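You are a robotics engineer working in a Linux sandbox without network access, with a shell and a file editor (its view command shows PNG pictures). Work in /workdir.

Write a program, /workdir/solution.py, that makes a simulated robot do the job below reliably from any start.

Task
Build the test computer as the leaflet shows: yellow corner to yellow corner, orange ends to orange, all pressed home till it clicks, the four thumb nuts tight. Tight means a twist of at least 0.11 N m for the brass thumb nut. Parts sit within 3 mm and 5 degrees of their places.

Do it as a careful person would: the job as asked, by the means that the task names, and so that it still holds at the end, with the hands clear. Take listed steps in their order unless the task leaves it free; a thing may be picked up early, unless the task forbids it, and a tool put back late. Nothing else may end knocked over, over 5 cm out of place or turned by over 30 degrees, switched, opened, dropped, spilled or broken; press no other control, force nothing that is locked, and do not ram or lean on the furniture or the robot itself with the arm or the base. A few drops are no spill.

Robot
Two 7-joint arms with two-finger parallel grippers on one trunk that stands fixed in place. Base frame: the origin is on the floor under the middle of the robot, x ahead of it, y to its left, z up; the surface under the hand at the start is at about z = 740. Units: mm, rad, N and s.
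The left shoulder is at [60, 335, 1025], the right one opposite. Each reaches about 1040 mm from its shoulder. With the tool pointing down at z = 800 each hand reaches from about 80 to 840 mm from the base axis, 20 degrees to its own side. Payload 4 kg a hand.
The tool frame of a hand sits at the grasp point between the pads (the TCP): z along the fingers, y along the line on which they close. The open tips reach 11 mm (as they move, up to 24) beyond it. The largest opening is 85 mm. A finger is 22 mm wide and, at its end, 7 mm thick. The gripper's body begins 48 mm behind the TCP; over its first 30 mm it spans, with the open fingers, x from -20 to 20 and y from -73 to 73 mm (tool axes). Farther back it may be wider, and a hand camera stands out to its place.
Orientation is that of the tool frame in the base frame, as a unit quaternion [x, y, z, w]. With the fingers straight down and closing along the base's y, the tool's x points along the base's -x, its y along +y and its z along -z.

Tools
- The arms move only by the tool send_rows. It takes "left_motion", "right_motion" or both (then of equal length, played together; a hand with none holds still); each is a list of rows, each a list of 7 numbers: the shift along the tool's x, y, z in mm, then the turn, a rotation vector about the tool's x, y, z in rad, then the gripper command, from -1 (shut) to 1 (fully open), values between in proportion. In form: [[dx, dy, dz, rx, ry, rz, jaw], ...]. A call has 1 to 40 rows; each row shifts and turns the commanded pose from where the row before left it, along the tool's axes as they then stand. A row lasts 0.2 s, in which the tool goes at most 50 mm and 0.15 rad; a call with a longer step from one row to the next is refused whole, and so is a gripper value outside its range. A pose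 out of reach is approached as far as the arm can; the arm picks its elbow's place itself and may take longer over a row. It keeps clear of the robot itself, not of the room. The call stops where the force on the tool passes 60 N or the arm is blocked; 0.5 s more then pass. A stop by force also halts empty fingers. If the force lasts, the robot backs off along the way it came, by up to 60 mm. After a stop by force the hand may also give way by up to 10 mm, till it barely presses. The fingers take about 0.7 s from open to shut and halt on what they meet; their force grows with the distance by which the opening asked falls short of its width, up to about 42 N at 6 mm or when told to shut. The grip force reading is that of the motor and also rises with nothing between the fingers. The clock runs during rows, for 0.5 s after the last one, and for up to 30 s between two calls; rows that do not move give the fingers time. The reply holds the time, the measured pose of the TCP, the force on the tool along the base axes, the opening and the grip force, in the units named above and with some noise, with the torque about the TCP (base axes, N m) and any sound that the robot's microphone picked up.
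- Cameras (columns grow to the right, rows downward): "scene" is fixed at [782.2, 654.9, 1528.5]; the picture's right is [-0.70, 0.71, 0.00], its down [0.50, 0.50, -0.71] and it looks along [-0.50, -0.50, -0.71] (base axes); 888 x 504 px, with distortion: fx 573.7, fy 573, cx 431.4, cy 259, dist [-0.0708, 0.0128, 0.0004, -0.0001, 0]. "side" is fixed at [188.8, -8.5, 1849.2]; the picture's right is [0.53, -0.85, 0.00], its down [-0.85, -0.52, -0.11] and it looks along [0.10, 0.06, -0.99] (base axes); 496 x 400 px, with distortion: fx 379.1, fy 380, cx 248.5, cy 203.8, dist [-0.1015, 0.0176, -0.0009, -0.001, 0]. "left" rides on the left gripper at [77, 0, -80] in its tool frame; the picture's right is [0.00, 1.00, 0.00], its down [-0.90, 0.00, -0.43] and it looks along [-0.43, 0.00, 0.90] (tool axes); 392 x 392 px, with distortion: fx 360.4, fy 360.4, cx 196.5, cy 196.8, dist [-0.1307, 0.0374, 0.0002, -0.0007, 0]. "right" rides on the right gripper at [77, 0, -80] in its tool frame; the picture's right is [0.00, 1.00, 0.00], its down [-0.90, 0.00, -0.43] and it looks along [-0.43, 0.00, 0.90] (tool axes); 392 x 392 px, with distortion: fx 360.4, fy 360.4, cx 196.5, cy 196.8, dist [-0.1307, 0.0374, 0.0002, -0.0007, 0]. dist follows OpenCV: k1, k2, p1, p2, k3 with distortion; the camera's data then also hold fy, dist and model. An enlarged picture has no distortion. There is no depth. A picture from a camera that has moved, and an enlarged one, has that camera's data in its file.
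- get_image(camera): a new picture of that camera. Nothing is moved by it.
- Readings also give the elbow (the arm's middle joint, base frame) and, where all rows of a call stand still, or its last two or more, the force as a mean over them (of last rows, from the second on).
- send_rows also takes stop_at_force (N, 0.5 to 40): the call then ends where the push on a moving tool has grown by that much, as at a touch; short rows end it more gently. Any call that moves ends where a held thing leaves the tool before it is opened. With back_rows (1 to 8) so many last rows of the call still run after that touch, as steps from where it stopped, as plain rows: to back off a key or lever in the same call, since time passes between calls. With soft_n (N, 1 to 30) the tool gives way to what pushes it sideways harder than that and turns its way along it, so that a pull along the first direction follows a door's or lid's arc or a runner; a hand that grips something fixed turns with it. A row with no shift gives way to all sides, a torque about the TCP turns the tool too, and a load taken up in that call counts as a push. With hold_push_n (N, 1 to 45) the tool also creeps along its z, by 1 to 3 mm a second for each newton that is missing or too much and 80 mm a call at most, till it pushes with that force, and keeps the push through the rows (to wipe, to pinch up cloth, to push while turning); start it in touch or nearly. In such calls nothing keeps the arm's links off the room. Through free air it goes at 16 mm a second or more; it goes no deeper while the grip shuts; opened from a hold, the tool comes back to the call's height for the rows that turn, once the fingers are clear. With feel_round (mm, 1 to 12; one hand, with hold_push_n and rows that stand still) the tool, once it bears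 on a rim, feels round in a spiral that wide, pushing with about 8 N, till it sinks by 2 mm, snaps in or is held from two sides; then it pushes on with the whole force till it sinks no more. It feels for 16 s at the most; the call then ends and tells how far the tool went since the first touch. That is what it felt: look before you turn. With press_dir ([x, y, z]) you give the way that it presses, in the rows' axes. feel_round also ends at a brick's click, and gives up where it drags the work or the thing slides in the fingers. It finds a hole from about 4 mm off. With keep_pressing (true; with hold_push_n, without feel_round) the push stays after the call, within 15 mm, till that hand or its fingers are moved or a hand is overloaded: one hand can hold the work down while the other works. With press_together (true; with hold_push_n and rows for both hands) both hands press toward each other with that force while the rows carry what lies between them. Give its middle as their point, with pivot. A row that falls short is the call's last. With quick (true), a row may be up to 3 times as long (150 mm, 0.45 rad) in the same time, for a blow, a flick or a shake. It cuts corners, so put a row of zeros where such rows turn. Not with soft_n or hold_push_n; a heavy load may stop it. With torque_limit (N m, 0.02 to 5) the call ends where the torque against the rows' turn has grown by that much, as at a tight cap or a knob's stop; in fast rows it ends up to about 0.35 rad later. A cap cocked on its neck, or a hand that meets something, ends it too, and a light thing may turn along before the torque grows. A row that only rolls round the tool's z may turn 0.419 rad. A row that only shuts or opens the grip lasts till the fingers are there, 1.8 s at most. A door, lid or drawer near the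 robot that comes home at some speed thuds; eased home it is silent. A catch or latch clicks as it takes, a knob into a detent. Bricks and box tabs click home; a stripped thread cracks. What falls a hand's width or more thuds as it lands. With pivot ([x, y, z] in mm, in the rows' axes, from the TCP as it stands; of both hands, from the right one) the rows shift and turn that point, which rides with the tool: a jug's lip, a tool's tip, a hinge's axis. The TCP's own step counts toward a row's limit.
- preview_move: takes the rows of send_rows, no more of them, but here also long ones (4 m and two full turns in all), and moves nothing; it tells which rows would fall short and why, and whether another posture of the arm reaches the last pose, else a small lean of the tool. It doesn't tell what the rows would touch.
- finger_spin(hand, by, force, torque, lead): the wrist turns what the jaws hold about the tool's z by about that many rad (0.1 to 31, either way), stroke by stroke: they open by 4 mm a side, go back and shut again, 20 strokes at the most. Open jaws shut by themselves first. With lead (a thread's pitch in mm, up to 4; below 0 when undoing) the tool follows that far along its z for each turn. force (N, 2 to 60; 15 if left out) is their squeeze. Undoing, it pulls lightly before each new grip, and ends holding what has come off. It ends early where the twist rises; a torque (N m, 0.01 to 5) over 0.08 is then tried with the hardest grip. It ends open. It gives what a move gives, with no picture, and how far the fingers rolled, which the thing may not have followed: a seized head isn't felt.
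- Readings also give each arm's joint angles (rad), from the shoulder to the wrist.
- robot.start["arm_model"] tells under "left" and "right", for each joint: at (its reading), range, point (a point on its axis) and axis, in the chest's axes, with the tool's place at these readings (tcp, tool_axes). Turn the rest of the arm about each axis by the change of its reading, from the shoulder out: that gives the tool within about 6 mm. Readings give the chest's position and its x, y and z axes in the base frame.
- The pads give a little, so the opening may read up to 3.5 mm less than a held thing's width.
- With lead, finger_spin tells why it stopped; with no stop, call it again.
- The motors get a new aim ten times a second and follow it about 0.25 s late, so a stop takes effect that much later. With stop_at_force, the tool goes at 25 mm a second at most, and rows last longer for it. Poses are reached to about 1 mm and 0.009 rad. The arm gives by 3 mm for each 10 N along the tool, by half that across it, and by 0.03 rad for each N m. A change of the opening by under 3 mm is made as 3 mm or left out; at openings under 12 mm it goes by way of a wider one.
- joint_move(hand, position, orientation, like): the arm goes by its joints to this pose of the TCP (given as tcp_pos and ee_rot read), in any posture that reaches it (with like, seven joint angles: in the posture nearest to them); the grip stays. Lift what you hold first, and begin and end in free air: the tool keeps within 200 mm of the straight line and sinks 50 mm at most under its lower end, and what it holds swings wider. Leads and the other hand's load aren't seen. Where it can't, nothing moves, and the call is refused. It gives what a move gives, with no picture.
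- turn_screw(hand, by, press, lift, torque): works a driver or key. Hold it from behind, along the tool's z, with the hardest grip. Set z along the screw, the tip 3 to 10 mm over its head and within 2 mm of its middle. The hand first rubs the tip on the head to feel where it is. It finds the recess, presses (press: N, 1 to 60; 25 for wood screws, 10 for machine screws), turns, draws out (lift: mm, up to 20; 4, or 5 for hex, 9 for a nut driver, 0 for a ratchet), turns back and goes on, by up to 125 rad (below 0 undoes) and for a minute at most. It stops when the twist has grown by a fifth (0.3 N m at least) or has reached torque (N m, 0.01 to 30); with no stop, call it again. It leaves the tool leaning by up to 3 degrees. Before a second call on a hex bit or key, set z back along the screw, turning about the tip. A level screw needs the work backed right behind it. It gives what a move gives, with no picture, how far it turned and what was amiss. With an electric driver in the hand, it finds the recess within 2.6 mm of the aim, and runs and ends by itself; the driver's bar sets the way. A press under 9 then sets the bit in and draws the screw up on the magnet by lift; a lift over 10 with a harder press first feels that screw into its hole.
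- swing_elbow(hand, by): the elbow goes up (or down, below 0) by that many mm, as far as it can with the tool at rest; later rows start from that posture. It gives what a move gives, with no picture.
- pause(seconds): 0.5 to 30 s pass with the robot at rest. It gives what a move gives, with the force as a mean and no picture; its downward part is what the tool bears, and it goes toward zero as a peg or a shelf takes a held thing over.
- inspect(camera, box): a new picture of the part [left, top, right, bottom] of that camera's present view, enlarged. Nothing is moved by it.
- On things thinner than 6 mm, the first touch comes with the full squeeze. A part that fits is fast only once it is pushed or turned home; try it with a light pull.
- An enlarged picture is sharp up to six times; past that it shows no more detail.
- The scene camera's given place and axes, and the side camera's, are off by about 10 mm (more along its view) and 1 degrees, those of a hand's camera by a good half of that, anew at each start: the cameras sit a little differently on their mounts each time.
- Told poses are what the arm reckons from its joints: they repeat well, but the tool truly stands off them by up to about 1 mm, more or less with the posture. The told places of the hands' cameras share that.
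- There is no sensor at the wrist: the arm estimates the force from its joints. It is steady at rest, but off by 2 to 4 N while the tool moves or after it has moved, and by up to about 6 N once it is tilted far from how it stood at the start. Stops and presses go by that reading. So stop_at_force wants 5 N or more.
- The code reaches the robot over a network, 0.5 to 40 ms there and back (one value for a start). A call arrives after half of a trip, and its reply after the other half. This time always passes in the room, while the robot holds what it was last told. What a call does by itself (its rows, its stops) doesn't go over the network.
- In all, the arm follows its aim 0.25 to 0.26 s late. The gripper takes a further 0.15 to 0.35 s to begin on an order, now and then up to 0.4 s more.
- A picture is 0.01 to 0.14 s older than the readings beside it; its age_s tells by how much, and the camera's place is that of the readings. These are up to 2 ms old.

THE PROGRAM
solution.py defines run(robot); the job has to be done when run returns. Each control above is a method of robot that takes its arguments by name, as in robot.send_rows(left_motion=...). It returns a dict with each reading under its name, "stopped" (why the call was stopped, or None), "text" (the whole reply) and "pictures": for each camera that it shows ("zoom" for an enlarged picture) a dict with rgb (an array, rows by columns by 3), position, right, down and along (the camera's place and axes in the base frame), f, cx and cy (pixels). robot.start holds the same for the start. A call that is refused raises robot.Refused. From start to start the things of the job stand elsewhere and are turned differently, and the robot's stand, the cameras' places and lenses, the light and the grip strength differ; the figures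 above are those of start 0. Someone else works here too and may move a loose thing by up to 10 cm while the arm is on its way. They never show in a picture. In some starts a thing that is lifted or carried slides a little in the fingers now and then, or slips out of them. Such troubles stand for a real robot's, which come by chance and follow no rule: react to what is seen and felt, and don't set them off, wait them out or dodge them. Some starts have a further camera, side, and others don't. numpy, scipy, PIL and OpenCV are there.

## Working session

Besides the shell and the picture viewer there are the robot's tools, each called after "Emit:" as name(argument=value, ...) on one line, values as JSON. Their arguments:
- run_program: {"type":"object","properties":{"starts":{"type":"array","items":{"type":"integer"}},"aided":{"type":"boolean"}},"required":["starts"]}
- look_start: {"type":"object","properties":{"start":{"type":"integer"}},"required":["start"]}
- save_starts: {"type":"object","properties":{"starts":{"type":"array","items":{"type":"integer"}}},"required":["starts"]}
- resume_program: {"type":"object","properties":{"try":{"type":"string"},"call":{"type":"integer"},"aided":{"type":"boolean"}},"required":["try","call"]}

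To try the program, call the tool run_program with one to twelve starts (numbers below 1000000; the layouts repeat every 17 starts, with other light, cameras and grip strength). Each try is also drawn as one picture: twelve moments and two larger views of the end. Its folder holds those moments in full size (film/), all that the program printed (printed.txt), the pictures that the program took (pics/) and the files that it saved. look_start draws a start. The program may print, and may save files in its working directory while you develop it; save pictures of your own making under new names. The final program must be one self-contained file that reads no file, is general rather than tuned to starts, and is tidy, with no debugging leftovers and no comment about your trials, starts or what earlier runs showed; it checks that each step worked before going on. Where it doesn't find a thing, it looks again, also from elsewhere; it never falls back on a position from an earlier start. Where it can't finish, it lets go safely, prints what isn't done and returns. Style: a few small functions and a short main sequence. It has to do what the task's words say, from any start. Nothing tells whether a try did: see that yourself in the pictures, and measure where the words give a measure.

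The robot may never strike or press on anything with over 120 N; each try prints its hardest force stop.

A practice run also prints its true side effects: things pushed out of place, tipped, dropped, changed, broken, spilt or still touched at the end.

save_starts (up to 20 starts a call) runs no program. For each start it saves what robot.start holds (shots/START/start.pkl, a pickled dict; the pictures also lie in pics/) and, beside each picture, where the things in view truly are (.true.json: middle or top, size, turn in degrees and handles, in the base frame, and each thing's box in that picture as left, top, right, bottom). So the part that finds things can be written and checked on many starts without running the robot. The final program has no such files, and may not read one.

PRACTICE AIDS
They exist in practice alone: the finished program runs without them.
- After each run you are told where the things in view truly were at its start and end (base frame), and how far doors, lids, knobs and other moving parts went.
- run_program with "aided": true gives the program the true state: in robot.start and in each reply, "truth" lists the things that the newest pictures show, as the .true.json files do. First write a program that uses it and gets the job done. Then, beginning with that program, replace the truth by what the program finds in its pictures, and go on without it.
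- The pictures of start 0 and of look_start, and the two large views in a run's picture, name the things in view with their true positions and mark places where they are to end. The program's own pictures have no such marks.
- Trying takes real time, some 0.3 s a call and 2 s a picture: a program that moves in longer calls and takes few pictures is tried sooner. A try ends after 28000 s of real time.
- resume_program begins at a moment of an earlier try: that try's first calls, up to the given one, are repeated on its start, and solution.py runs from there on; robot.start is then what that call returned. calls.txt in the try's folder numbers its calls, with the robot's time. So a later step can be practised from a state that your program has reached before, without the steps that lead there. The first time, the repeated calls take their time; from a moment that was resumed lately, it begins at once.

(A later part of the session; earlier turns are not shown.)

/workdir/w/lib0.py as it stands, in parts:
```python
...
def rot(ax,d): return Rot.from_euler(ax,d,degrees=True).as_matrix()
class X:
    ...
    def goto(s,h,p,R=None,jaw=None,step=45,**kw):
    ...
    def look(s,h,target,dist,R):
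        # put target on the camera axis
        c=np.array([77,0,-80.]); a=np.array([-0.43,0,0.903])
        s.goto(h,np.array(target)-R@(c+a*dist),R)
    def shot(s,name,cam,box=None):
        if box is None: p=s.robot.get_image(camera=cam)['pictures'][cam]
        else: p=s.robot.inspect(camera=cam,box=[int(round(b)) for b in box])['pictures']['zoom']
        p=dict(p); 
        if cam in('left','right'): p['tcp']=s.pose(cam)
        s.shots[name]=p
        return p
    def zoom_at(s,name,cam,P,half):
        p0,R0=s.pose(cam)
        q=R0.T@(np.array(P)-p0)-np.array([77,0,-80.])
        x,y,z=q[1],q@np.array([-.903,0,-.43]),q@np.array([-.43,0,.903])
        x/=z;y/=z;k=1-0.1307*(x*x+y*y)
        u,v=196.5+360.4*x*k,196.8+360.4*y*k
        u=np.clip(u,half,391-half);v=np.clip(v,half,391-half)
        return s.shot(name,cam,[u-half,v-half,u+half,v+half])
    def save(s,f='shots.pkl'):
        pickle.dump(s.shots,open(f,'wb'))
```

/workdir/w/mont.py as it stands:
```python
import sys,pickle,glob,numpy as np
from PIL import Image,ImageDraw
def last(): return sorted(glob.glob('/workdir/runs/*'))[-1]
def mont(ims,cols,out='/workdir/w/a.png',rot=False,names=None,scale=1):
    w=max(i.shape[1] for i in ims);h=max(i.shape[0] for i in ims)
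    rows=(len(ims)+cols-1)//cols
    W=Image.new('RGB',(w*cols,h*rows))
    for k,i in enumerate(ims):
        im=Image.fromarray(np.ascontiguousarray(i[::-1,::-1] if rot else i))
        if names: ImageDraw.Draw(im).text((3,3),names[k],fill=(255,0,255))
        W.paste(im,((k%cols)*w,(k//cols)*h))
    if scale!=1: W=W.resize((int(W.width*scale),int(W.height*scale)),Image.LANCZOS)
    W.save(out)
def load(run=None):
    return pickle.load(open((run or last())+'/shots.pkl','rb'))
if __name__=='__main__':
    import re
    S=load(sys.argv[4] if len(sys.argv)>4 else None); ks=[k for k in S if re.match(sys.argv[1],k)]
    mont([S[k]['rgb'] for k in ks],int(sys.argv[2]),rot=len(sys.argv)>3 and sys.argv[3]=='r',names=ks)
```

View /workdir/w/a.png

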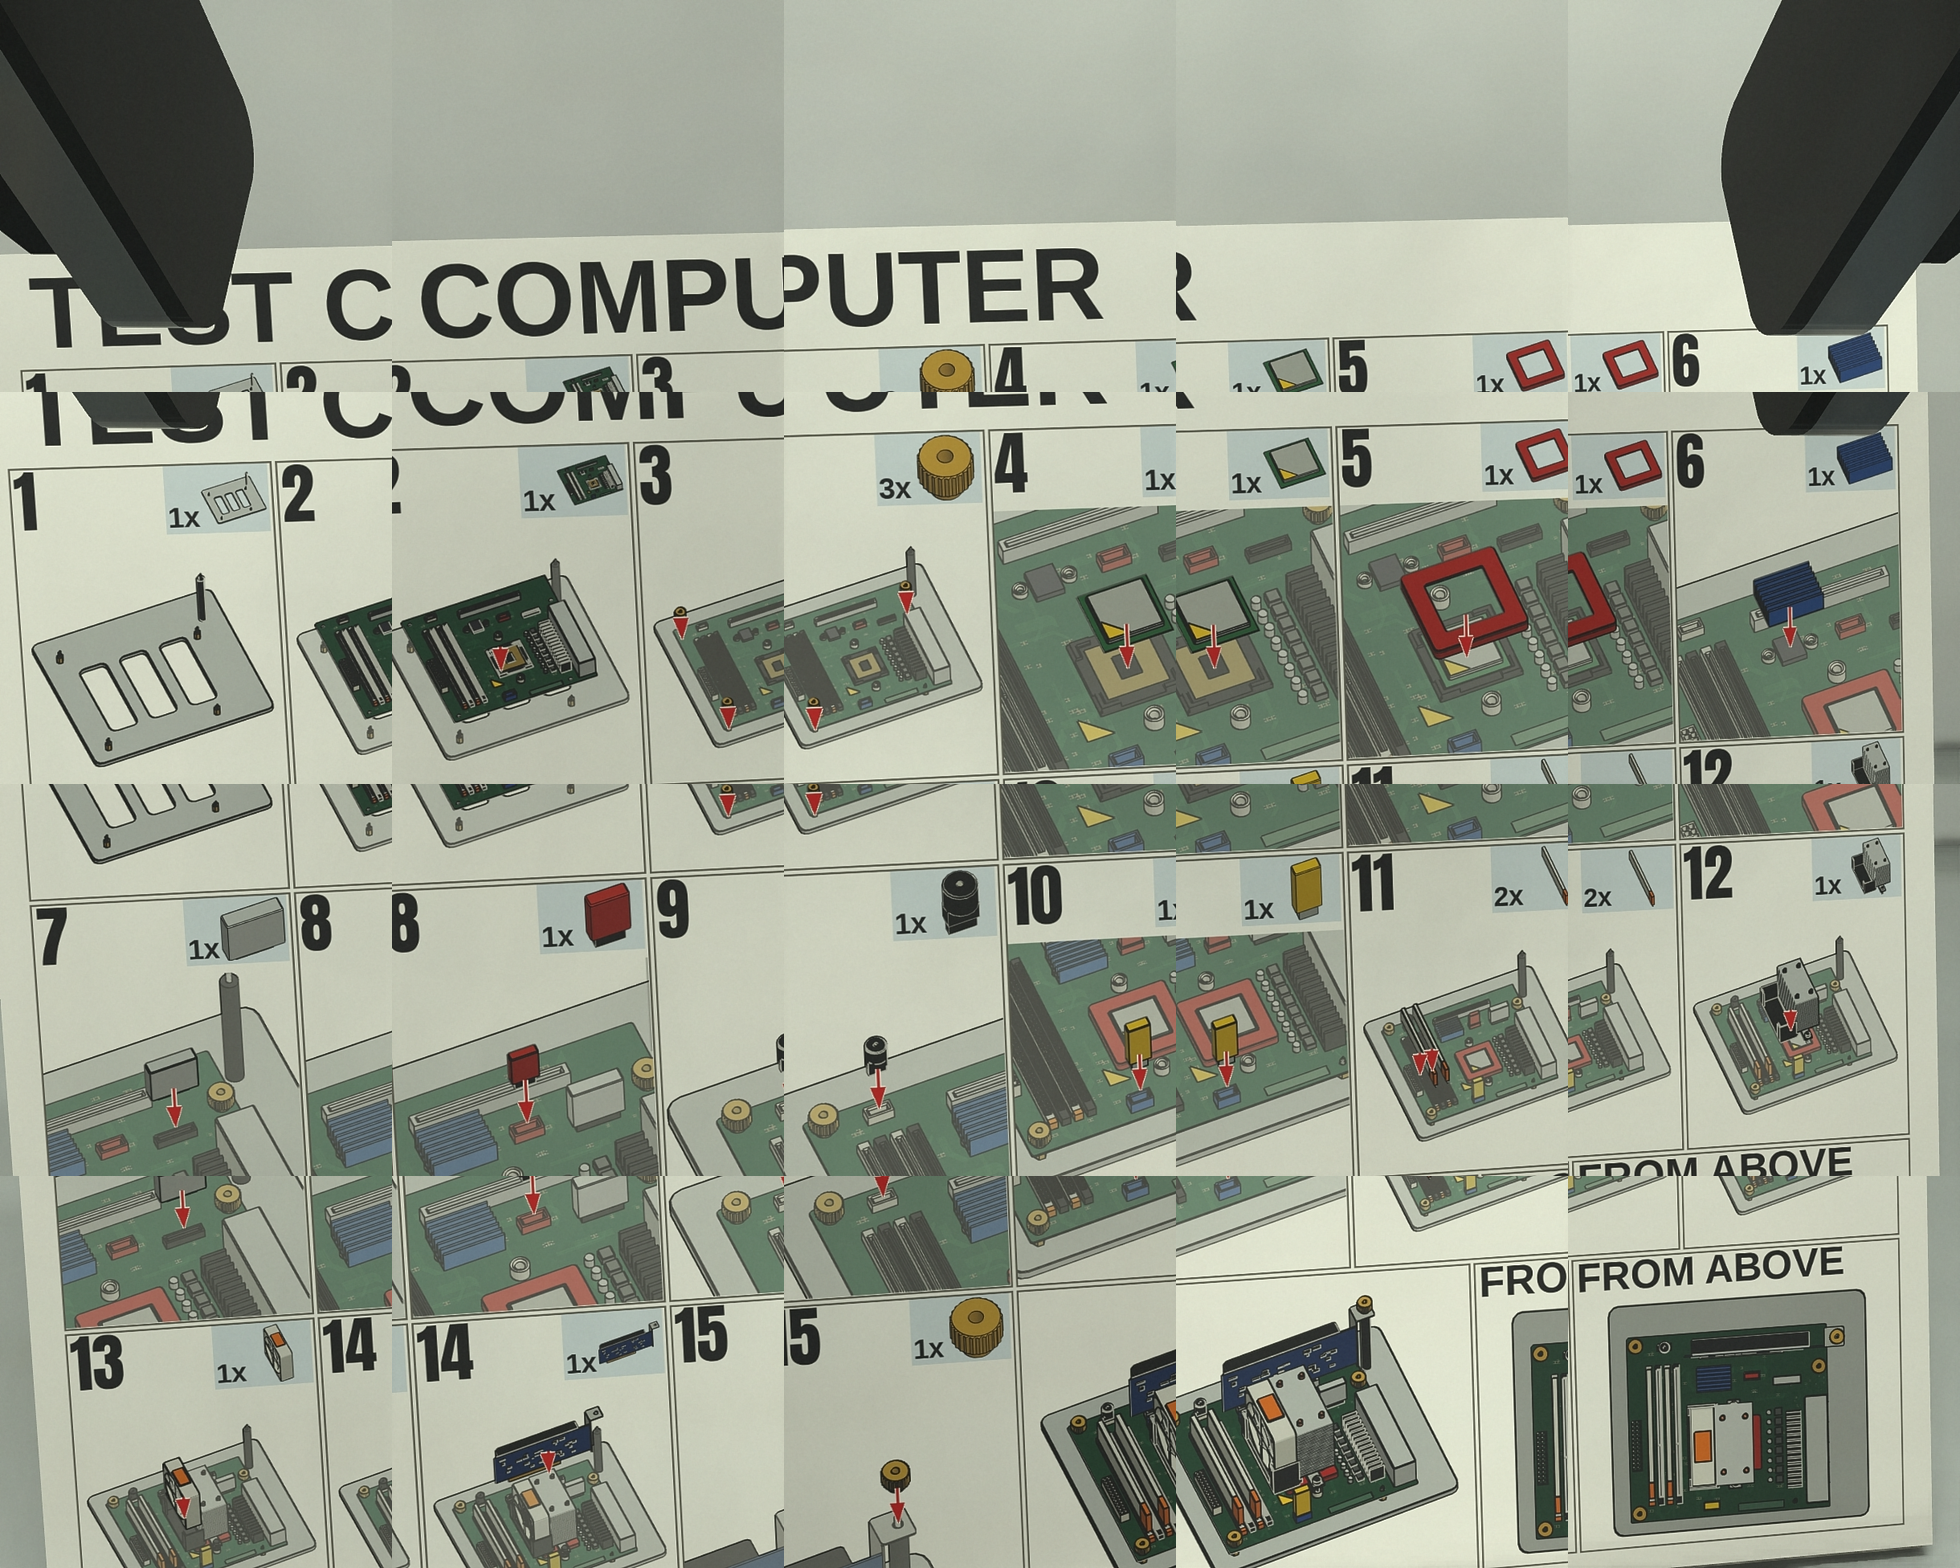

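```bash
cd /workdir; cat w/lib0.py - > solution.py <<'E'
def run(robot):
    x=X(robot)
    V=rot('y',25.46)@D   # camera straight down
    x.goto('right',[400,-330,1080.],D)
    x.look('left',[458,385,767],300,V)
    x.shot('mb','left')
    for j in range(3):
      for i in range(3):
        x.shot(f'mb{j}{i}','left',[60+i*90,60+j*90,60+i*90+98,60+j*90+98])
    x.look('left',[458,130,760],330,V)
    x.shot('pl','left')
    for j in range(2):
      for i in range(2):
        x.shot(f'pl{j}{i}','left',[30+i*160,30+j*160,30+i*160+170,30+j*160+170])
    x.goto('left',[400,400,1080.],D)
    x.look('right',[410,-200,760],400,V)
    x.shot('pa','right')
    for j in range(4):
      for i in range(3):
        x.shot(f'pa{j}{i}','right',[50+i*100,10+j*90,50+i*100+105,10+j*90+105])
    x.save()
E
```

```text
(no output)
```

Emit:
run_program(starts=[0])

```text
start 0: the program ran to its end; ended at 10 s after 33 calls; force stops 0; side effects: none; picture: runs/004_start0/film.png
truly, at the start (base frame, mm): green mainboard middle [458.0, 385.0, 782.0], turned -90.0 degrees; processor middle [340.0, -90.0, 767.0], turned -90.0 degrees; brass thumb nut middle [396.0, 513.0, 758.0], turned -24.0 degrees; brass thumb nut middle [254.0, 494.0, 758.0], turned 117.0 degrees; brass thumb nut middle [313.0, 381.0, 758.0], turned -80.0 degrees; brass thumb nut middle [263.0, 126.0, 758.0], turned 103.0 degrees; socket frame middle [336.0, -172.0, 764.0], turned -90.0 degrees; chipset heat sink middle [290.0, -301.0, 757.0], turned -140.0 degrees; wireless module middle [249.0, 22.0, 755.0], turned -122.0 degrees; security module middle [270.0, -145.0, 769.0], turned -90.0 degrees; beeper module middle [338.0, -299.0, 757.0], turned 58.0 degrees; boot stick middle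 [270.0, -255.0, 778.0], turned -90.0 degrees; white memory module middle [443.0, -236.0, 769.0], turned -90.0 degrees; white memory module middle [443.0, -284.0, 769.0], turned -90.0 degrees; tower cooler middle [453.0, -95.0, 808.0], turned -90.0 degrees; cooler fan middle [596.0, -191.0, 781.0], turned 178.0 degrees
truly, at the end (base frame, mm): green mainboard middle [458.0, 385.0, 782.0], turned -90.0 degrees; processor middle [340.0, -90.0, 767.0], turned -90.0 degrees; brass thumb nut middle [396.0, 513.0, 758.0], turned -24.0 degrees; brass thumb nut middle [254.0, 494.0, 758.0], turned 117.0 degrees; brass thumb nut middle [313.0, 381.0, 758.0], turned -80.0 degrees; brass thumb nut middle [263.0, 126.0, 758.0], turned 103.0 degrees; socket frame middle [336.0, -172.0, 764.0], turned -90.0 degrees; chipset heat sink middle [290.0, -301.0, 757.0], turned -140.0 degrees; wireless module middle [249.0, 22.0, 755.0], turned -122.0 degrees; security module middle [270.0, -145.0, 769.0], turned -90.0 degrees; beeper module middle [338.0, -299.0, 757.0], turned 58.0 degrees; boot stick middle [270.0, -255.0, 778.0], turned -90.0 degrees; white memory module middle [443.0, -236.0, 769.0], turned -90.0 degrees; white memory module middle [443.0, -284.0, 769.0], turned -90.0 degrees; tower cooler middle [453.0, -95.0, 808.0], turned -90.0 degrees; cooler fan middle [596.0, -191.0, 781.0], turned 178.0 degrees
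```

```bash
cd /workdir; python3 w/mont.py 'mb\d' 3; cp w/a.png w/b.png; python3 w/mont.py 'pa\d' 3
```

```text
(no output)
```

View /workdir/w/b.png

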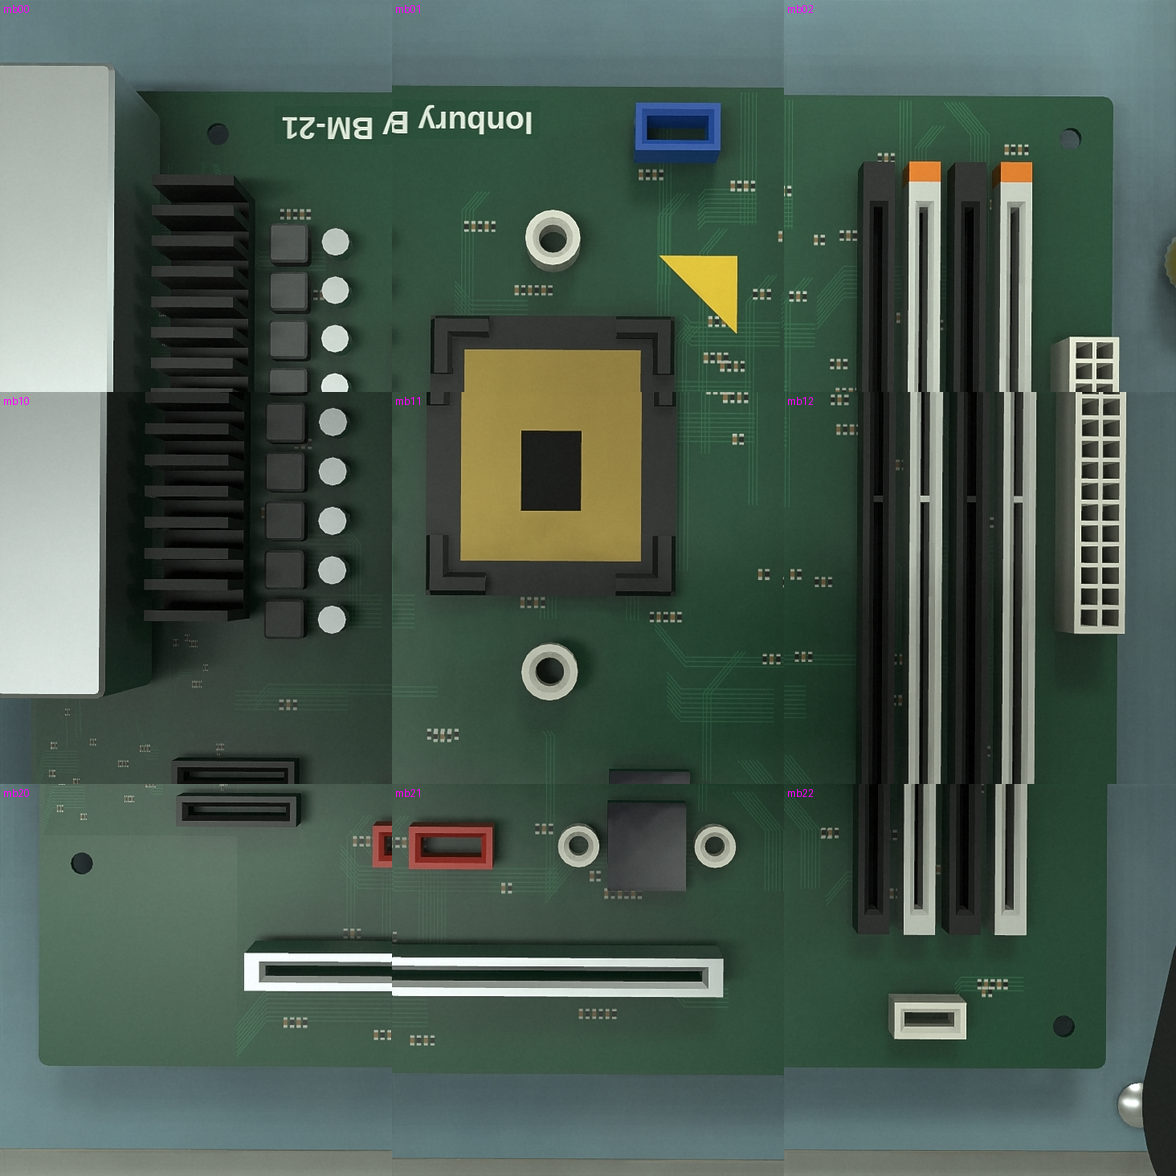

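View /workdir/w/a.png

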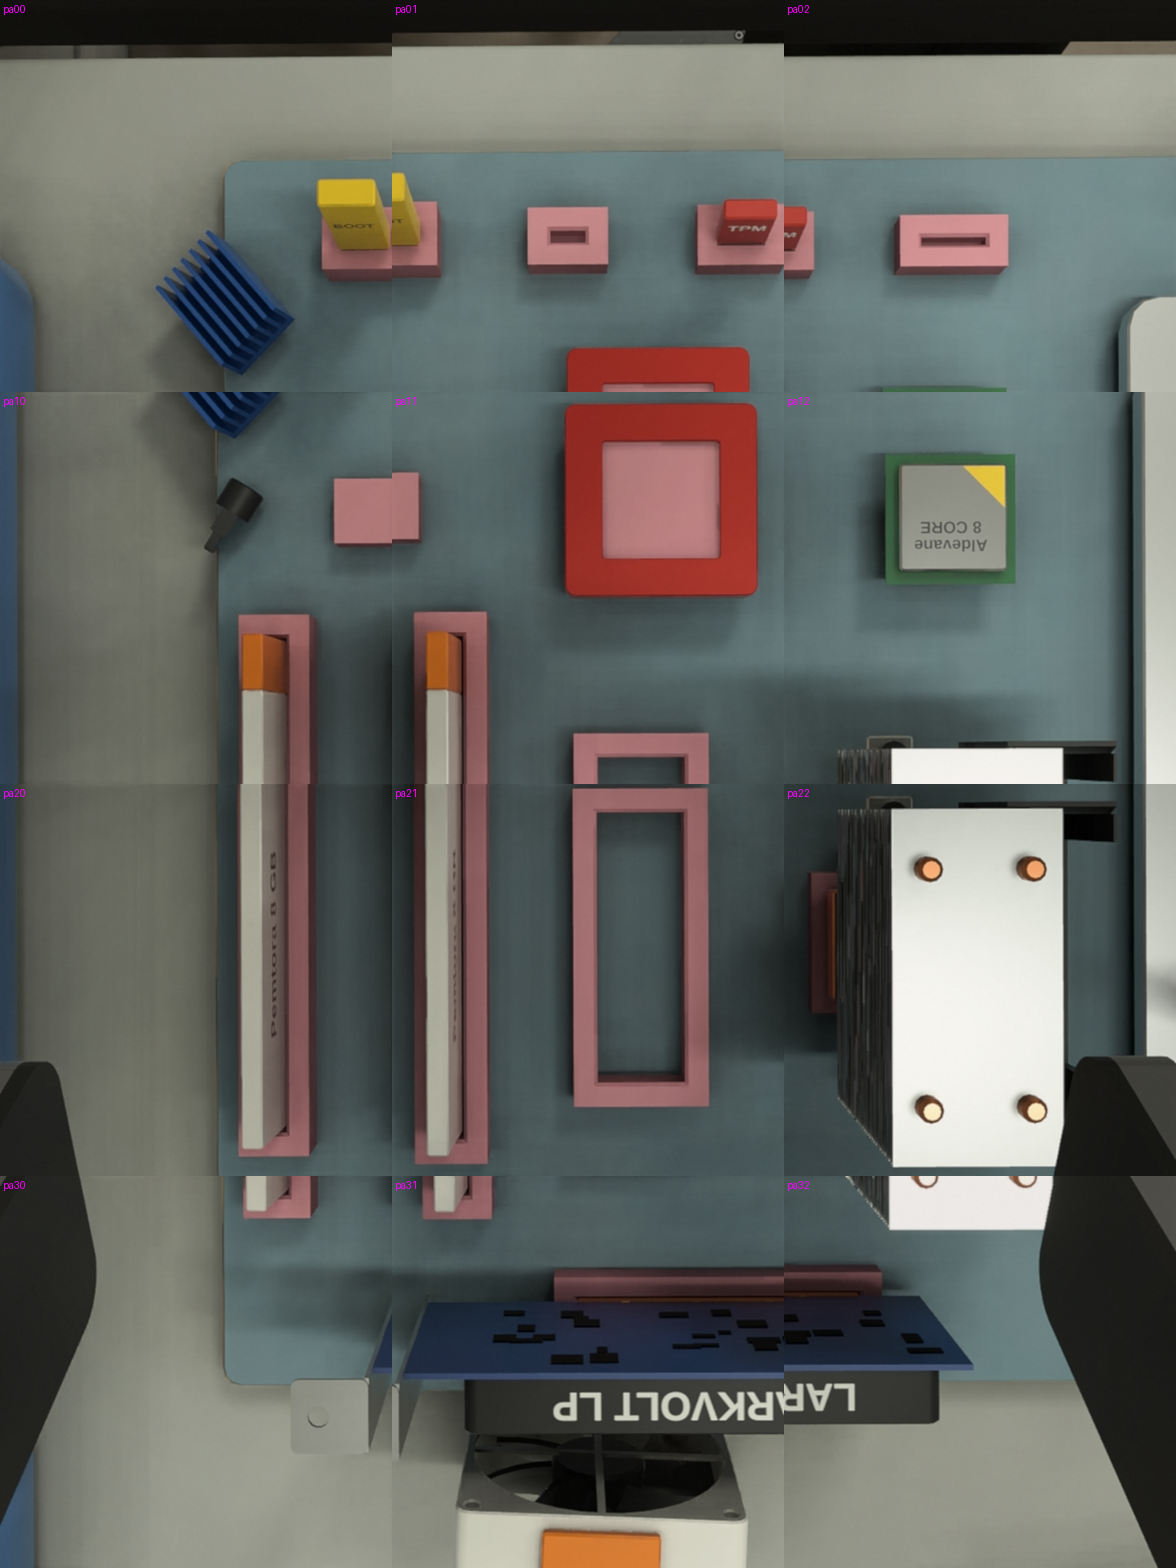

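```bash
cd /workdir; cat >> w/lib0.py <<'E'
def camR(yaw,elev):
    "tool orientation with the camera looking toward azimuth yaw, elev degrees below the horizon"
    return rot('z',yaw)@rot('y',elev-64.54)@D
E
cat w/lib0.py - > solution.py <<'E'
def run(robot):
    x=X(robot)
    print(robot.start.get('truth'))
    x.goto('left',[400,450,1080.],D)
    T=dict(cpu=([340,-90,765],36),frame=([336,-172,762],45),hs=([290,-301,757],30),tpm=([270,-145,767],24),beep=([338,-299,757],24),boot=([270,-255,775],30),
      cool=([453,-95,808],70),mem=([443,-260,769],70),fan=([596,-191,781],60),gpu=([560,-200,790],80),wifi=([249,22,755],30))
    for yaw,el,c,d in [(0,45,[350,-180,760],260),(60,40,[400,-200,760],330),(90,40,[400,-200,760],330),(135,45,[400,-200,760],330),(180,50,[400,-200,760],360),(225,45,[420,-160,760],330),(270,40,[420,-160,760],330)]:
        x.look('right',c,d,camR(yaw,el))
        x.shot(f'f{yaw}','right')
        for k,(P,h) in T.items():
            x.zoom_at(f'{k}_{yaw}','right',P,h)
    print(x.r.get('truth'))
    x.save()
E
```

```text
(no output)
```

Emit:
run_program(starts=[0], aided=true)

```text
start 0: the program ran to its end; ended at 21 s after 92 calls; force stops 0; side effects: none; picture: runs/005_start0/film.png
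truly, at the start (base frame, mm): green mainboard middle [458.0, 385.0, 782.0], turned -90.0 degrees; processor middle [340.0, -90.0, 767.0], turned -90.0 degrees; brass thumb nut middle [396.0, 513.0, 758.0], turned -24.0 degrees; brass thumb nut middle [254.0, 494.0, 758.0], turned 117.0 degrees; brass thumb nut middle [313.0, 381.0, 758.0], turned -80.0 degrees; brass thumb nut middle [263.0, 126.0, 758.0], turned 103.0 degrees; socket frame middle [336.0, -172.0, 764.0], turned -90.0 degrees; chipset heat sink middle [290.0, -301.0, 757.0], turned -140.0 degrees; wireless module middle [249.0, 22.0, 755.0], turned -122.0 degrees; security module middle [270.0, -145.0, 769.0], turned -90.0 degrees; beeper module middle [338.0, -299.0, 757.0], turned 58.0 degrees; boot stick middle [270.0, -255.0, 778.0], turned -90.0 degrees; white memory module middle [443.0, -236.0, 769.0], turned -90.0 degrees; white memory module middle [443.0, -284.0, 769.0], turned -90.0 degrees; tower cooler middle [453.0, -95.0, 808.0], turned -90.0 degrees; cooler fan middle [596.0, -191.0, 781.0], turned 178.0 degrees
truly, at the end (base frame, mm): green mainboard middle [458.0, 385.0, 782.0], turned -90.0 degrees; processor middle [340.0, -90.0, 767.0], turned -90.0 degrees; brass thumb nut middle [396.0, 513.0, 758.0], turned -24.0 degrees; brass thumb nut middle [254.0, 494.0, 758.0], turned 117.0 degrees; brass thumb nut middle [313.0, 381.0, 758.0], turned -80.0 degrees; brass thumb nut middle [263.0, 126.0, 758.0], turned 103.0 degrees; socket frame middle [336.0, -172.0, 764.0], turned -90.0 degrees; chipset heat sink middle [290.0, -301.0, 757.0], turned -140.0 degrees; wireless module middle [249.0, 22.0, 755.0], turned -122.0 degrees; security module middle [270.0, -145.0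, 769.0], turned -90.0 degrees; beeper module middle [338.0, -299.0, 757.0], turned 58.0 degrees; boot stick middle [270.0, -255.0, 778.0], turned -90.0 degrees; white memory module middle [443.0, -236.0, 769.0], turned -90.0 degrees; white memory module middle [443.0, -284.0, 769.0], turned -90.0 degrees; tower cooler middle [453.0, -95.0, 808.0], turned -90.0 degrees; cooler fan middle [596.0, -191.0, 781.0], turned 178.0 degrees
t [ 536.83703343 -200.          977.69858218] err 219.0 stopped in row 2 (right hand): the arm was blocked (upper arm on something outside); the commanded pose is now the measured one
[{'name': 'green mainboard', 'centre': [458.0, 385.0, 782.0], 'size': [210.0, 190.0, 34.0], 'yaw': -90.0, 'tilt': 0, 'foot_top_z': [765.0, 799.0]}, {'name': 'processor', 'centre': [340.0, -90.0, 767.0], 'size': [40.0, 40.0, 5.0], 'yaw': -90.0, 'tilt': 0, 'foot_top_z': [765.0, 770.0]}, {'name': 'brass thumb nut', 'centre': [396.0, 513.0, 758.0], 'size': [16.0, 16.0, 14.0], 'yaw': -24.0, 'tilt': 0, 'foot_top_z': [751.0, 765.0]}, {'name': 'brass thumb nut', 'centre': [254.0, 494.0, 758.0], 'size': [16.0, 16.0, 14.0], 'yaw': 117.0, 'tilt': 0, 'foot_top_z': [751.0, 765.0]}, {'name': 'brass thumb nut', 'centre': [313.0, 381.0, 758.0], 'size': [16.0, 16.0, 14.0], 'yaw': -80.0, 'tilt': 0, 'foot_top_z': [751.0, 765.0]}, {'name': 'brass thumb nut', 'centre': [263.0, 126.0, 758.0], 'size': [16.0, 16.0, 14.0], 'yaw': 103.0, 'tilt': 0, 'foot_top_z': [751.0, 765.0]}, {'name': 'socket frame', 'centre': [336.0, -172.0, 764.0], 'size': [57.0, 57.0, 7.0], 'yaw': -90.0, 'tilt': 0, 'foot_top_z': [761.0, 768.0]}, {'name': 'chipset heat sink', 'centre': [290.0, -301.0, 757.0], 'size': [36.0, 26.0, 18.0], 'yaw': -140.0, 'tilt': 15, 'foot_top_z': [743.0, 771.0]}, {'name': 'wireless module',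 'centre': [249.0, 22.0, 755.0], 'size': [30.0, 9.0, 33.0], 'yaw': -122.0, 'tilt': 90, 'foot_top_z': [751.0, 760.0]}, {'name': 'security module', 'centre': [270.0, -145.0, 769.0], 'size': [16.0, 6.0, 28.0], 'yaw': -90.0, 'tilt': 0, 'foot_top_z': [755.0, 783.0]}, {'name': 'beeper module', 'centre': [338.0, -299.0, 757.0], 'size': [12.0, 12.0, 24.0], 'yaw': 58.0, 'tilt': 90, 'foot_top_z': [750.0, 764.0]}, {'name': 'boot stick', 'centre': [270.0, -255.0, 778.0], 'size': [17.0, 8.0, 47.0], 'yaw': -90.0, 'tilt': 0, 'foot_top_z': [755.0, 802.0]}, {'name': 'white memory module', 'centre': [443.0, -236.0, 769.0], 'size': [6.0, 133.0, 35.0], 'yaw': -90.0, 'tilt': 3, 'foot_top_z': [751.0, 787.0]}, {'name': 'white memory module', 'centre': [443.0, -284.0, 769.0], 'size': [6.0, 133.0, 35.0], 'yaw': -90.0, 'tilt': 3, 'foot_top_z': [751.0, 787.0]}, {'name': 'tower cooler', 'centre': [453.0, -95.0, 808.0], 'size': [69.0, 92.0, 110.0], 'yaw': -90.0, 'tilt': 0, 'foot_top_z': [753.0, 863.0]}, {'name': 'cooler fan', 'centre': [596.0, -191.0, 781.0], 'size': [25.0, 80.0, 83.0], 'yaw': 178.0, 'tilt': 0, 'foot_top_z': [740.0, 823.0]}]
```

```bash
cd /workdir; grep -a goto runs/005*/printed.txt; python3 w/mont.py '(cool|gpu)_' 4
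```

```text
goto right [ 325.21243805 -329.53585707  931.34448462] err 156.8 None
goto right [ 400.         -349.5751239   931.34448462] err 209.5 None
goto right [ 494.80342513 -294.80342513  943.72879814] err 190.2 stopped in row 6 (right hand): the arm was blocked (upper arm on something outside); the commanded pose is now the measured one
goto right [ 536.83703343 -200.          977.69858218] err 219.0 stopped in row 2 (right hand): the arm was blocked (upper arm on something outside); the commanded pose is now the measured one
```

View /workdir/w/a.png

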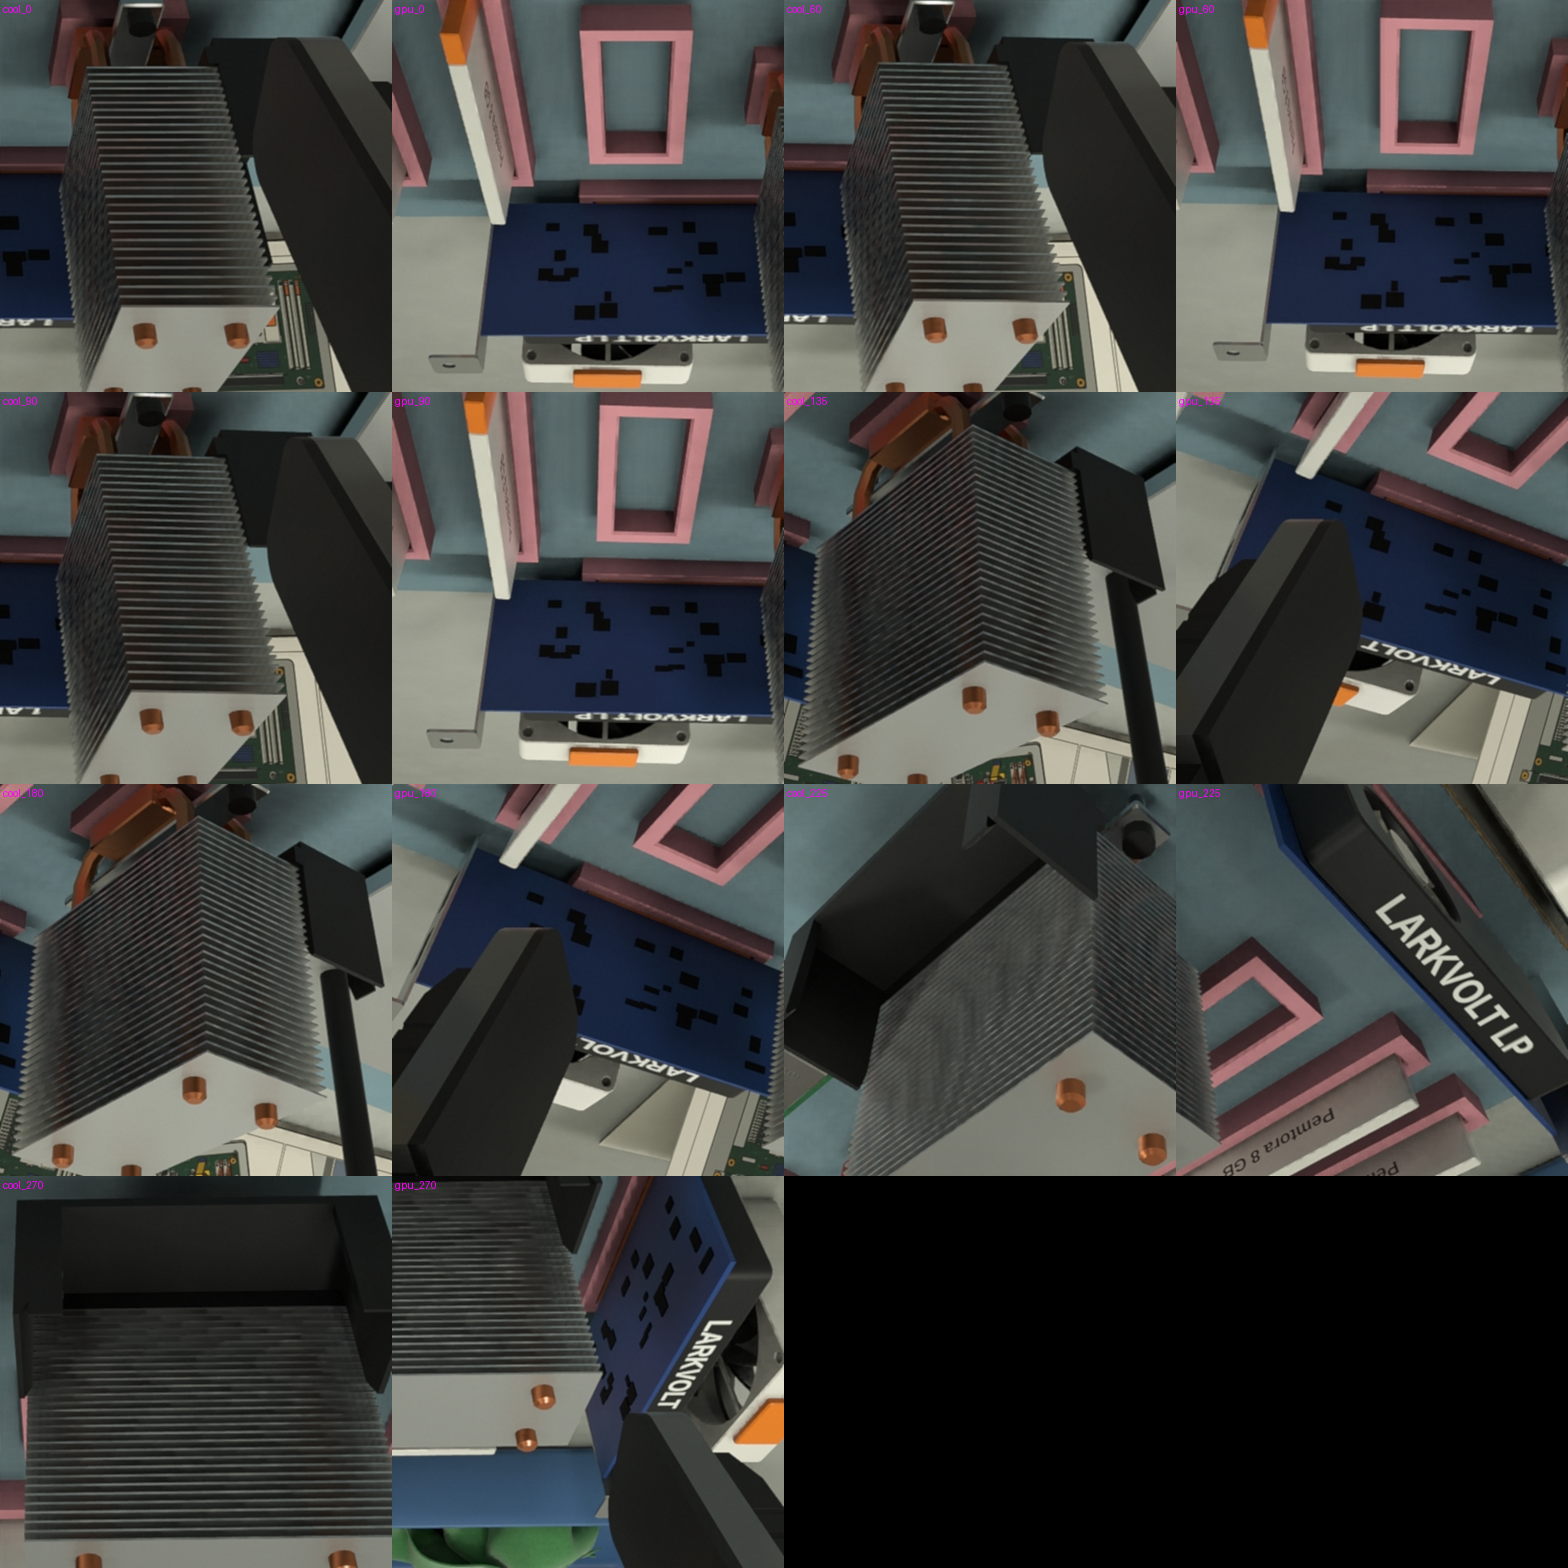

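View /workdir/runs/005_start0/film.png

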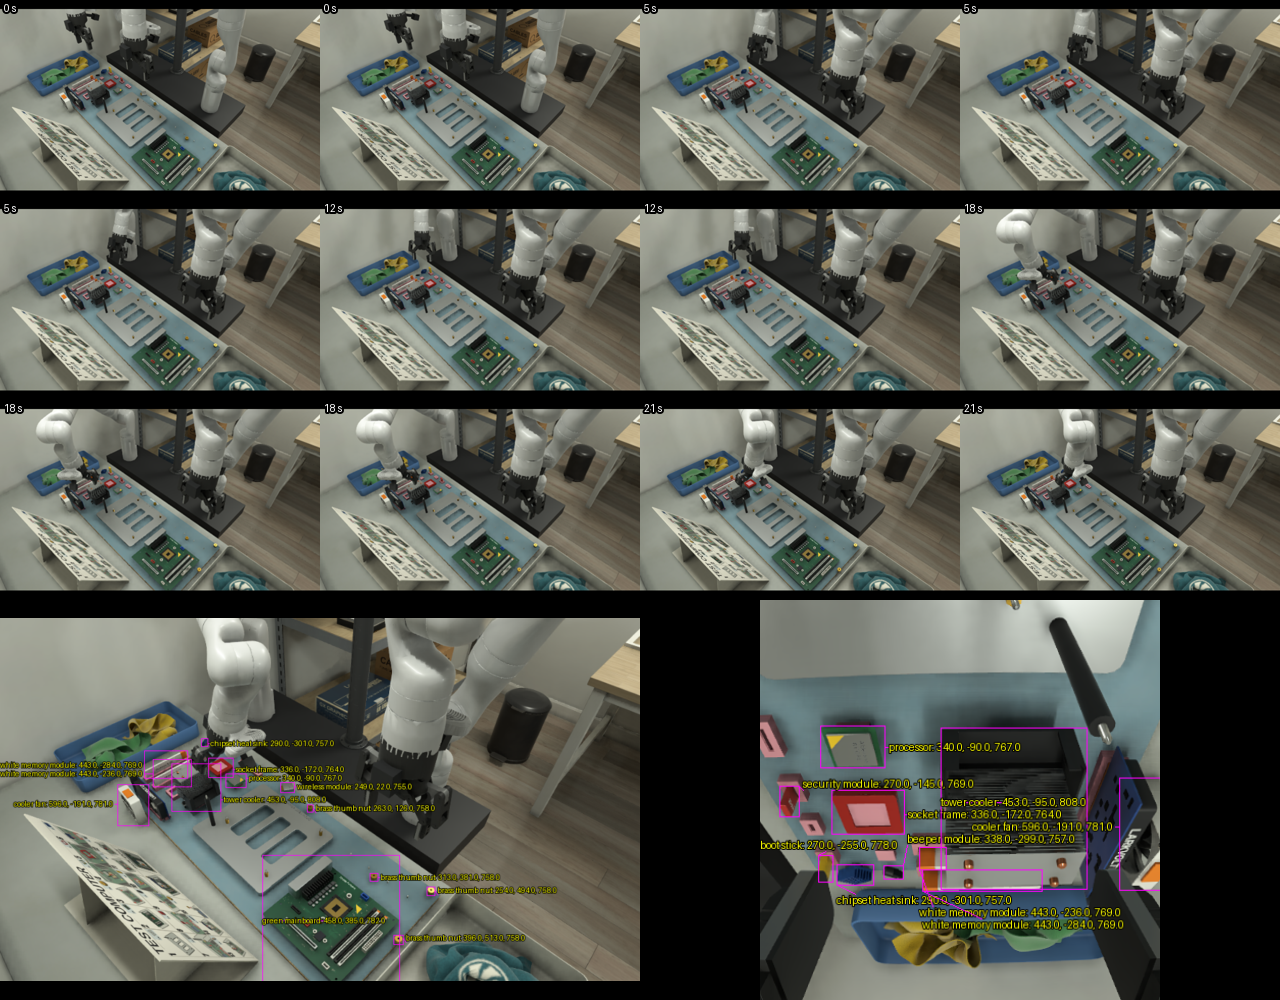

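```bash
cd /workdir; python3 -c "
import pickle,numpy as np
for s in range(17):
    d=pickle.load(open(f'shots/{s}/start.pkl','rb'))
    print(s,d['left_tcp_pos'],d['left_ee_rot'],d['left_joint angles'],d['left_elbow'],'|',d['right_tcp_pos'],d['right_joint angles'],d['right_elbow'],list(d['pictures']), d['pictures']['scene']['position'], d['pictures']['left']['f'],d['pictures']['left']['rgb'].shape, d['chest position'])
"
```

```text
0 [416.1, 196.3, 1087.1] [-0.001, 1.0, -0.001, 0.002] [-0.063, 0.199, -0.52, 1.532, 0.099, 1.433, 2.679] [139.2, 341.2, 1438.1] | [435.6, -147.1, 1070.0] [-0.059, 0.34, -0.723, 1.459, 0.225, 1.429, 2.475] [196.1, -345.0, 1422.9] ['scene', 'right', 'left', 'side'] [ 782.2  654.9 1528.5] 360.4 (392, 392, 3) [-0.1, 0.0, 1025.0]
1 [524.8, 140.9, 1024.5] [0.0, 1.0, 0.0, 0.0] [-0.01, 0.576, -0.709, 1.278, 0.367, 1.417, 2.47] [285.0, 338.8, 1380.1] | [470.3, -272.0, 1010.1] [-0.677, 0.696, -1.438, 1.609, 0.693, 1.456, 2.325] [259.7, -505.0, 1351.0] ['scene', 'right', 'left', 'side'] [ 302.2  787.7 1448.2] 360.4 (392, 392, 3) [-0.1, 0.1, 1024.9]
2 [449.5, 96.8, 1049.8] [-0.001, 1.0, 0.0, 0.0] [0.251, 0.387, -0.428, 1.4, 0.161, 1.388, 2.459] [213.0, 297.0, 1415.1] | [483.0, -356.0, 1103.1] [0.728, 0.424, 1.244, 1.395, -0.401, 1.599, -2.667] [200.2, -218.0, 1406.0] ['scene', 'right', 'left', 'side'] [ 187.5  685.3 1462. ] 360.4 (392, 392, 3) [-0.0, 0.0, 1024.7]
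3 [474.5, 266.2, 1018.3] [-0.001, 1.0, 0.001, 0.0] [-0.354, 0.377, -0.714, 1.585, 0.257, 1.276, 2.742] [199.0, 389.1, 1418.1] | [445.3, -114.0, 1098.7] [0.216, 0.342, -0.435, 1.306, 0.141, 1.524, 2.506] [197.0, -305.9, 1422.2] ['scene', 'right', 'left', 'side'] [-254.7  604.9 1437.1] 360.4 (392, 392, 3) [-0.0, -0.0, 1024.8]
4 [456.4, 49.7, 1015.5] [0.0, 1.0, 0.0, 0.0] [0.396, 0.473, -0.347, 1.37, 0.161, 1.326, 2.395] [237.0, 262.0, 1400.0] | [451.9, -434.3, 1084.8] [0.468, 0.302, 1.007, 1.501, -0.255, 1.477, -2.599] [180.1, -279.1, 1425.2] ['scene', 'right', 'left', 'side'] [ 762.4  399.9 1677.3] 360.4 (392, 392, 3) [0.1, -0.0, 1024.9]
5 [376.6, 2.0, 1008.9] [-0.001, 1.0, 0.001, 0.0] [0.752, 0.386, -0.072, 1.499, 0.028, 1.26, 2.314] [179.1, 225.9, 1414.9] | [496.3, -383.3, 1038.1] [0.511, 0.417, 0.949, 1.513, -0.342, 1.386, -2.679] [217.0, -250.9, 1407.0] ['scene', 'right', 'left', 'side'] [ 848.9  -46.8 1641.6] 360.4 (392, 392, 3) [0.0, 0.0, 1024.8]
6 [538.3, 71.6, 1072.3] [0.0, 1.0, 0.001, -0.001] [0.312, 0.611, -0.393, 0.967, 0.222, 1.602, 2.51] [289.0, 262.1, 1371.0] | [428.8, -457.2, 1078.6] [0.374, 0.237, 0.913, 1.564, -0.19, 1.429, -2.587] [160.1, -299.1, 1433.1] ['scene', 'right', 'left', 'side'] [ 401.6  707.6 1393.2] 360.4 (392, 392, 3) [-0.1, -0.1, 1025.0]
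7 [524.5, 141.6, 999.7] [0.0, 1.0, 0.0, 0.0] [0.017, 0.574, -0.637, 1.339, 0.339, 1.337, 2.487] [284.8, 332.9, 1379.9] | [462.6, -285.4, 1072.7] [-0.726, 0.569, -1.415, 1.487, 0.564, 1.557, 2.475] [218.8, -484.8, 1383.0] ['scene', 'right', 'left', 'side'] [-341.4  882.5 1578.2] 360.4 (392, 392, 3) [0.0, -0.0, 1024.8]
8 [443.9, 120.6, 1045.6] [0.0, 1.0, 0.0, 0.001] [0.127, 0.365, -0.538, 1.464, 0.188, 1.361, 2.468] [207.1, 317.8, 1419.2] | [457.1, -294.1, 1098.7] [-0.749, 0.504, -1.375, 1.431, 0.494, 1.599, 2.559] [198.1, -471.9, 1396.2] ['scene', 'right', 'left', 'side'] [ 866.6  215.6 1634.9] 360.4 (392, 392, 3) [0.1, 0.2, 1024.8]
9 [452.7, -81.4, 1046.4] [0.0, 1.0, 0.0, 0.0] [0.885, 0.648, 0.175, 0.941, -0.105, 1.56, 2.398] [226.2, 135.9, 1360.1] | [465.3, -591.2, 1048.8] [-0.229, 0.447, 0.559, 1.325, -0.232, 1.435, -2.37] [239.2, -378.0, 1403.0] ['scene', 'right', 'left', 'side'] [ 869.6   71.9 1651.3] 360.4 (392, 392, 3) [-0.0, 0.0, 1024.8]
10 [373.4, 46.0, 1058.9] [0.0, 1.0, 0.001, 0.0] [0.665, 0.281, -0.094, 1.487, 0.028, 1.377, 2.381] [154.0, 262.9, 1428.9] | [481.6, -401.6, 1020.2] [0.447, 0.384, 0.883, 1.593, -0.304, 1.309, -2.662] [210.1, -267.0, 1413.2] ['scene', 'right', 'left', 'side'] [ 267.1  699.6 1458.6] 360.4 (392, 392, 3) [-0.0, -0.1, 1024.7]
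11 [496.5, 220.3, 1055.5] [0.0, 1.0, 0.0, -0.001] [-0.195, 0.421, -0.677, 1.391, 0.26, 1.421, 2.663] [224.0, 368.9, 1410.9] | [444.9, -116.8, 1044.6] [0.093, 0.386, -0.607, 1.456, 0.222, 1.368, 2.433] [215.0, -321.9, 1415.8] ['scene', 'right', 'left', 'side'] [-128.1  654.7 1498.8] 360.4 (392, 392, 3) [0.1, 0.0, 1024.8]
12 [543.2, -18.5, 1075.6] [0.0, 1.0, -0.001, 0.0] [0.574, 0.75, -0.15, 0.661, 0.103, 1.733, 2.475] [303.0, 179.1, 1333.1] | [414.3, -583.8, 999.3] [-0.363, 0.349, 0.363, 1.6, -0.129, 1.215, -2.389] [195.0, -386.9, 1419.0] ['scene', 'right', 'left', 'side'] [1002.3 -297.2 1648.7] 360.4 (392, 392, 3) [-0.1, 0.1, 1024.8]
13 [454.9, 69.1, 1051.3] [0.0, 1.0, 0.0, 0.0] [0.368, 0.422, -0.337, 1.33, 0.14, 1.412, 2.442] [221.2, 274.1, 1408.9] | [497.5, -381.8, 1048.1] [0.504, 0.408, 0.937, 1.485, -0.33, 1.412, -2.697] [214.1, -254.0, 1408.9] ['scene', 'right', 'left', 'side'] [ 868.1  328.  1528.6] 360.4 (392, 392, 3) [-0.2, -0.1, 1024.8]
14 [455.6, 62.7, 1103.1] [0.0, 1.0, 0.0, 0.0] [0.417, 0.417, -0.293, 1.166, 0.117, 1.576, 2.456] [216.0, 267.0, 1410.1] | [542.3, -418.1, 1043.1] [0.349, 0.546, 0.935, 1.318, -0.435, 1.487, -2.594] [271.9, -261.1, 1381.9] ['scene', 'right', 'left', 'side'] [ 841.5  397.5 1586. ] 360.4 (392, 392, 3) [-0.1, 0.1, 1024.8]
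15 [375.8, 7.1, 1002.9] [-0.001, 1.0, -0.001, 0.0] [0.565, 0.401, -0.332, 1.522, 0.134, 1.241, 2.224] [200.0, 248.0, 1412.9] | [523.6, -441.8, 1030.8] [0.358, 0.541, 1.009, 1.403, -0.456, 1.443, -2.499] [270.0, -260.0, 1383.1] ['scene', 'right', 'left', 'side'] [  14.7  -10.3 1473.8] 360.4 (392, 392, 3) [0.1, -0.1, 1024.6]
16 [375.6, 7.8, 1040.3] [0.001, 1.0, 0.001, -0.001] [0.888, 0.351, 0.14, 1.447, -0.049, 1.349, 2.396] [156.0, 221.0, 1420.2] | [480.2, -615.2, 1025.9] [-0.297, 0.517, 0.518, 1.285, -0.251, 1.403, -2.34] [258.9, -396.9, 1388.8] ['scene', 'right', 'left', 'side'] [ 773.5  388.4 1529.4] 360.4 (392, 392, 3) [0.1, -0.0, 1024.9]
```

```bash
cd /workdir; python3 w/mont.py '(cpu|frame|hs|tpm|beep|boot|wifi)_(0|135|225|270)$' 7; python3 -c "
from PIL import Image
im=Image.open('w/a.png'); im.resize((im.width*2//3,im.height*2//3),Image.LANCZOS).save('w/a.png')"
```

```text
(no output)
```

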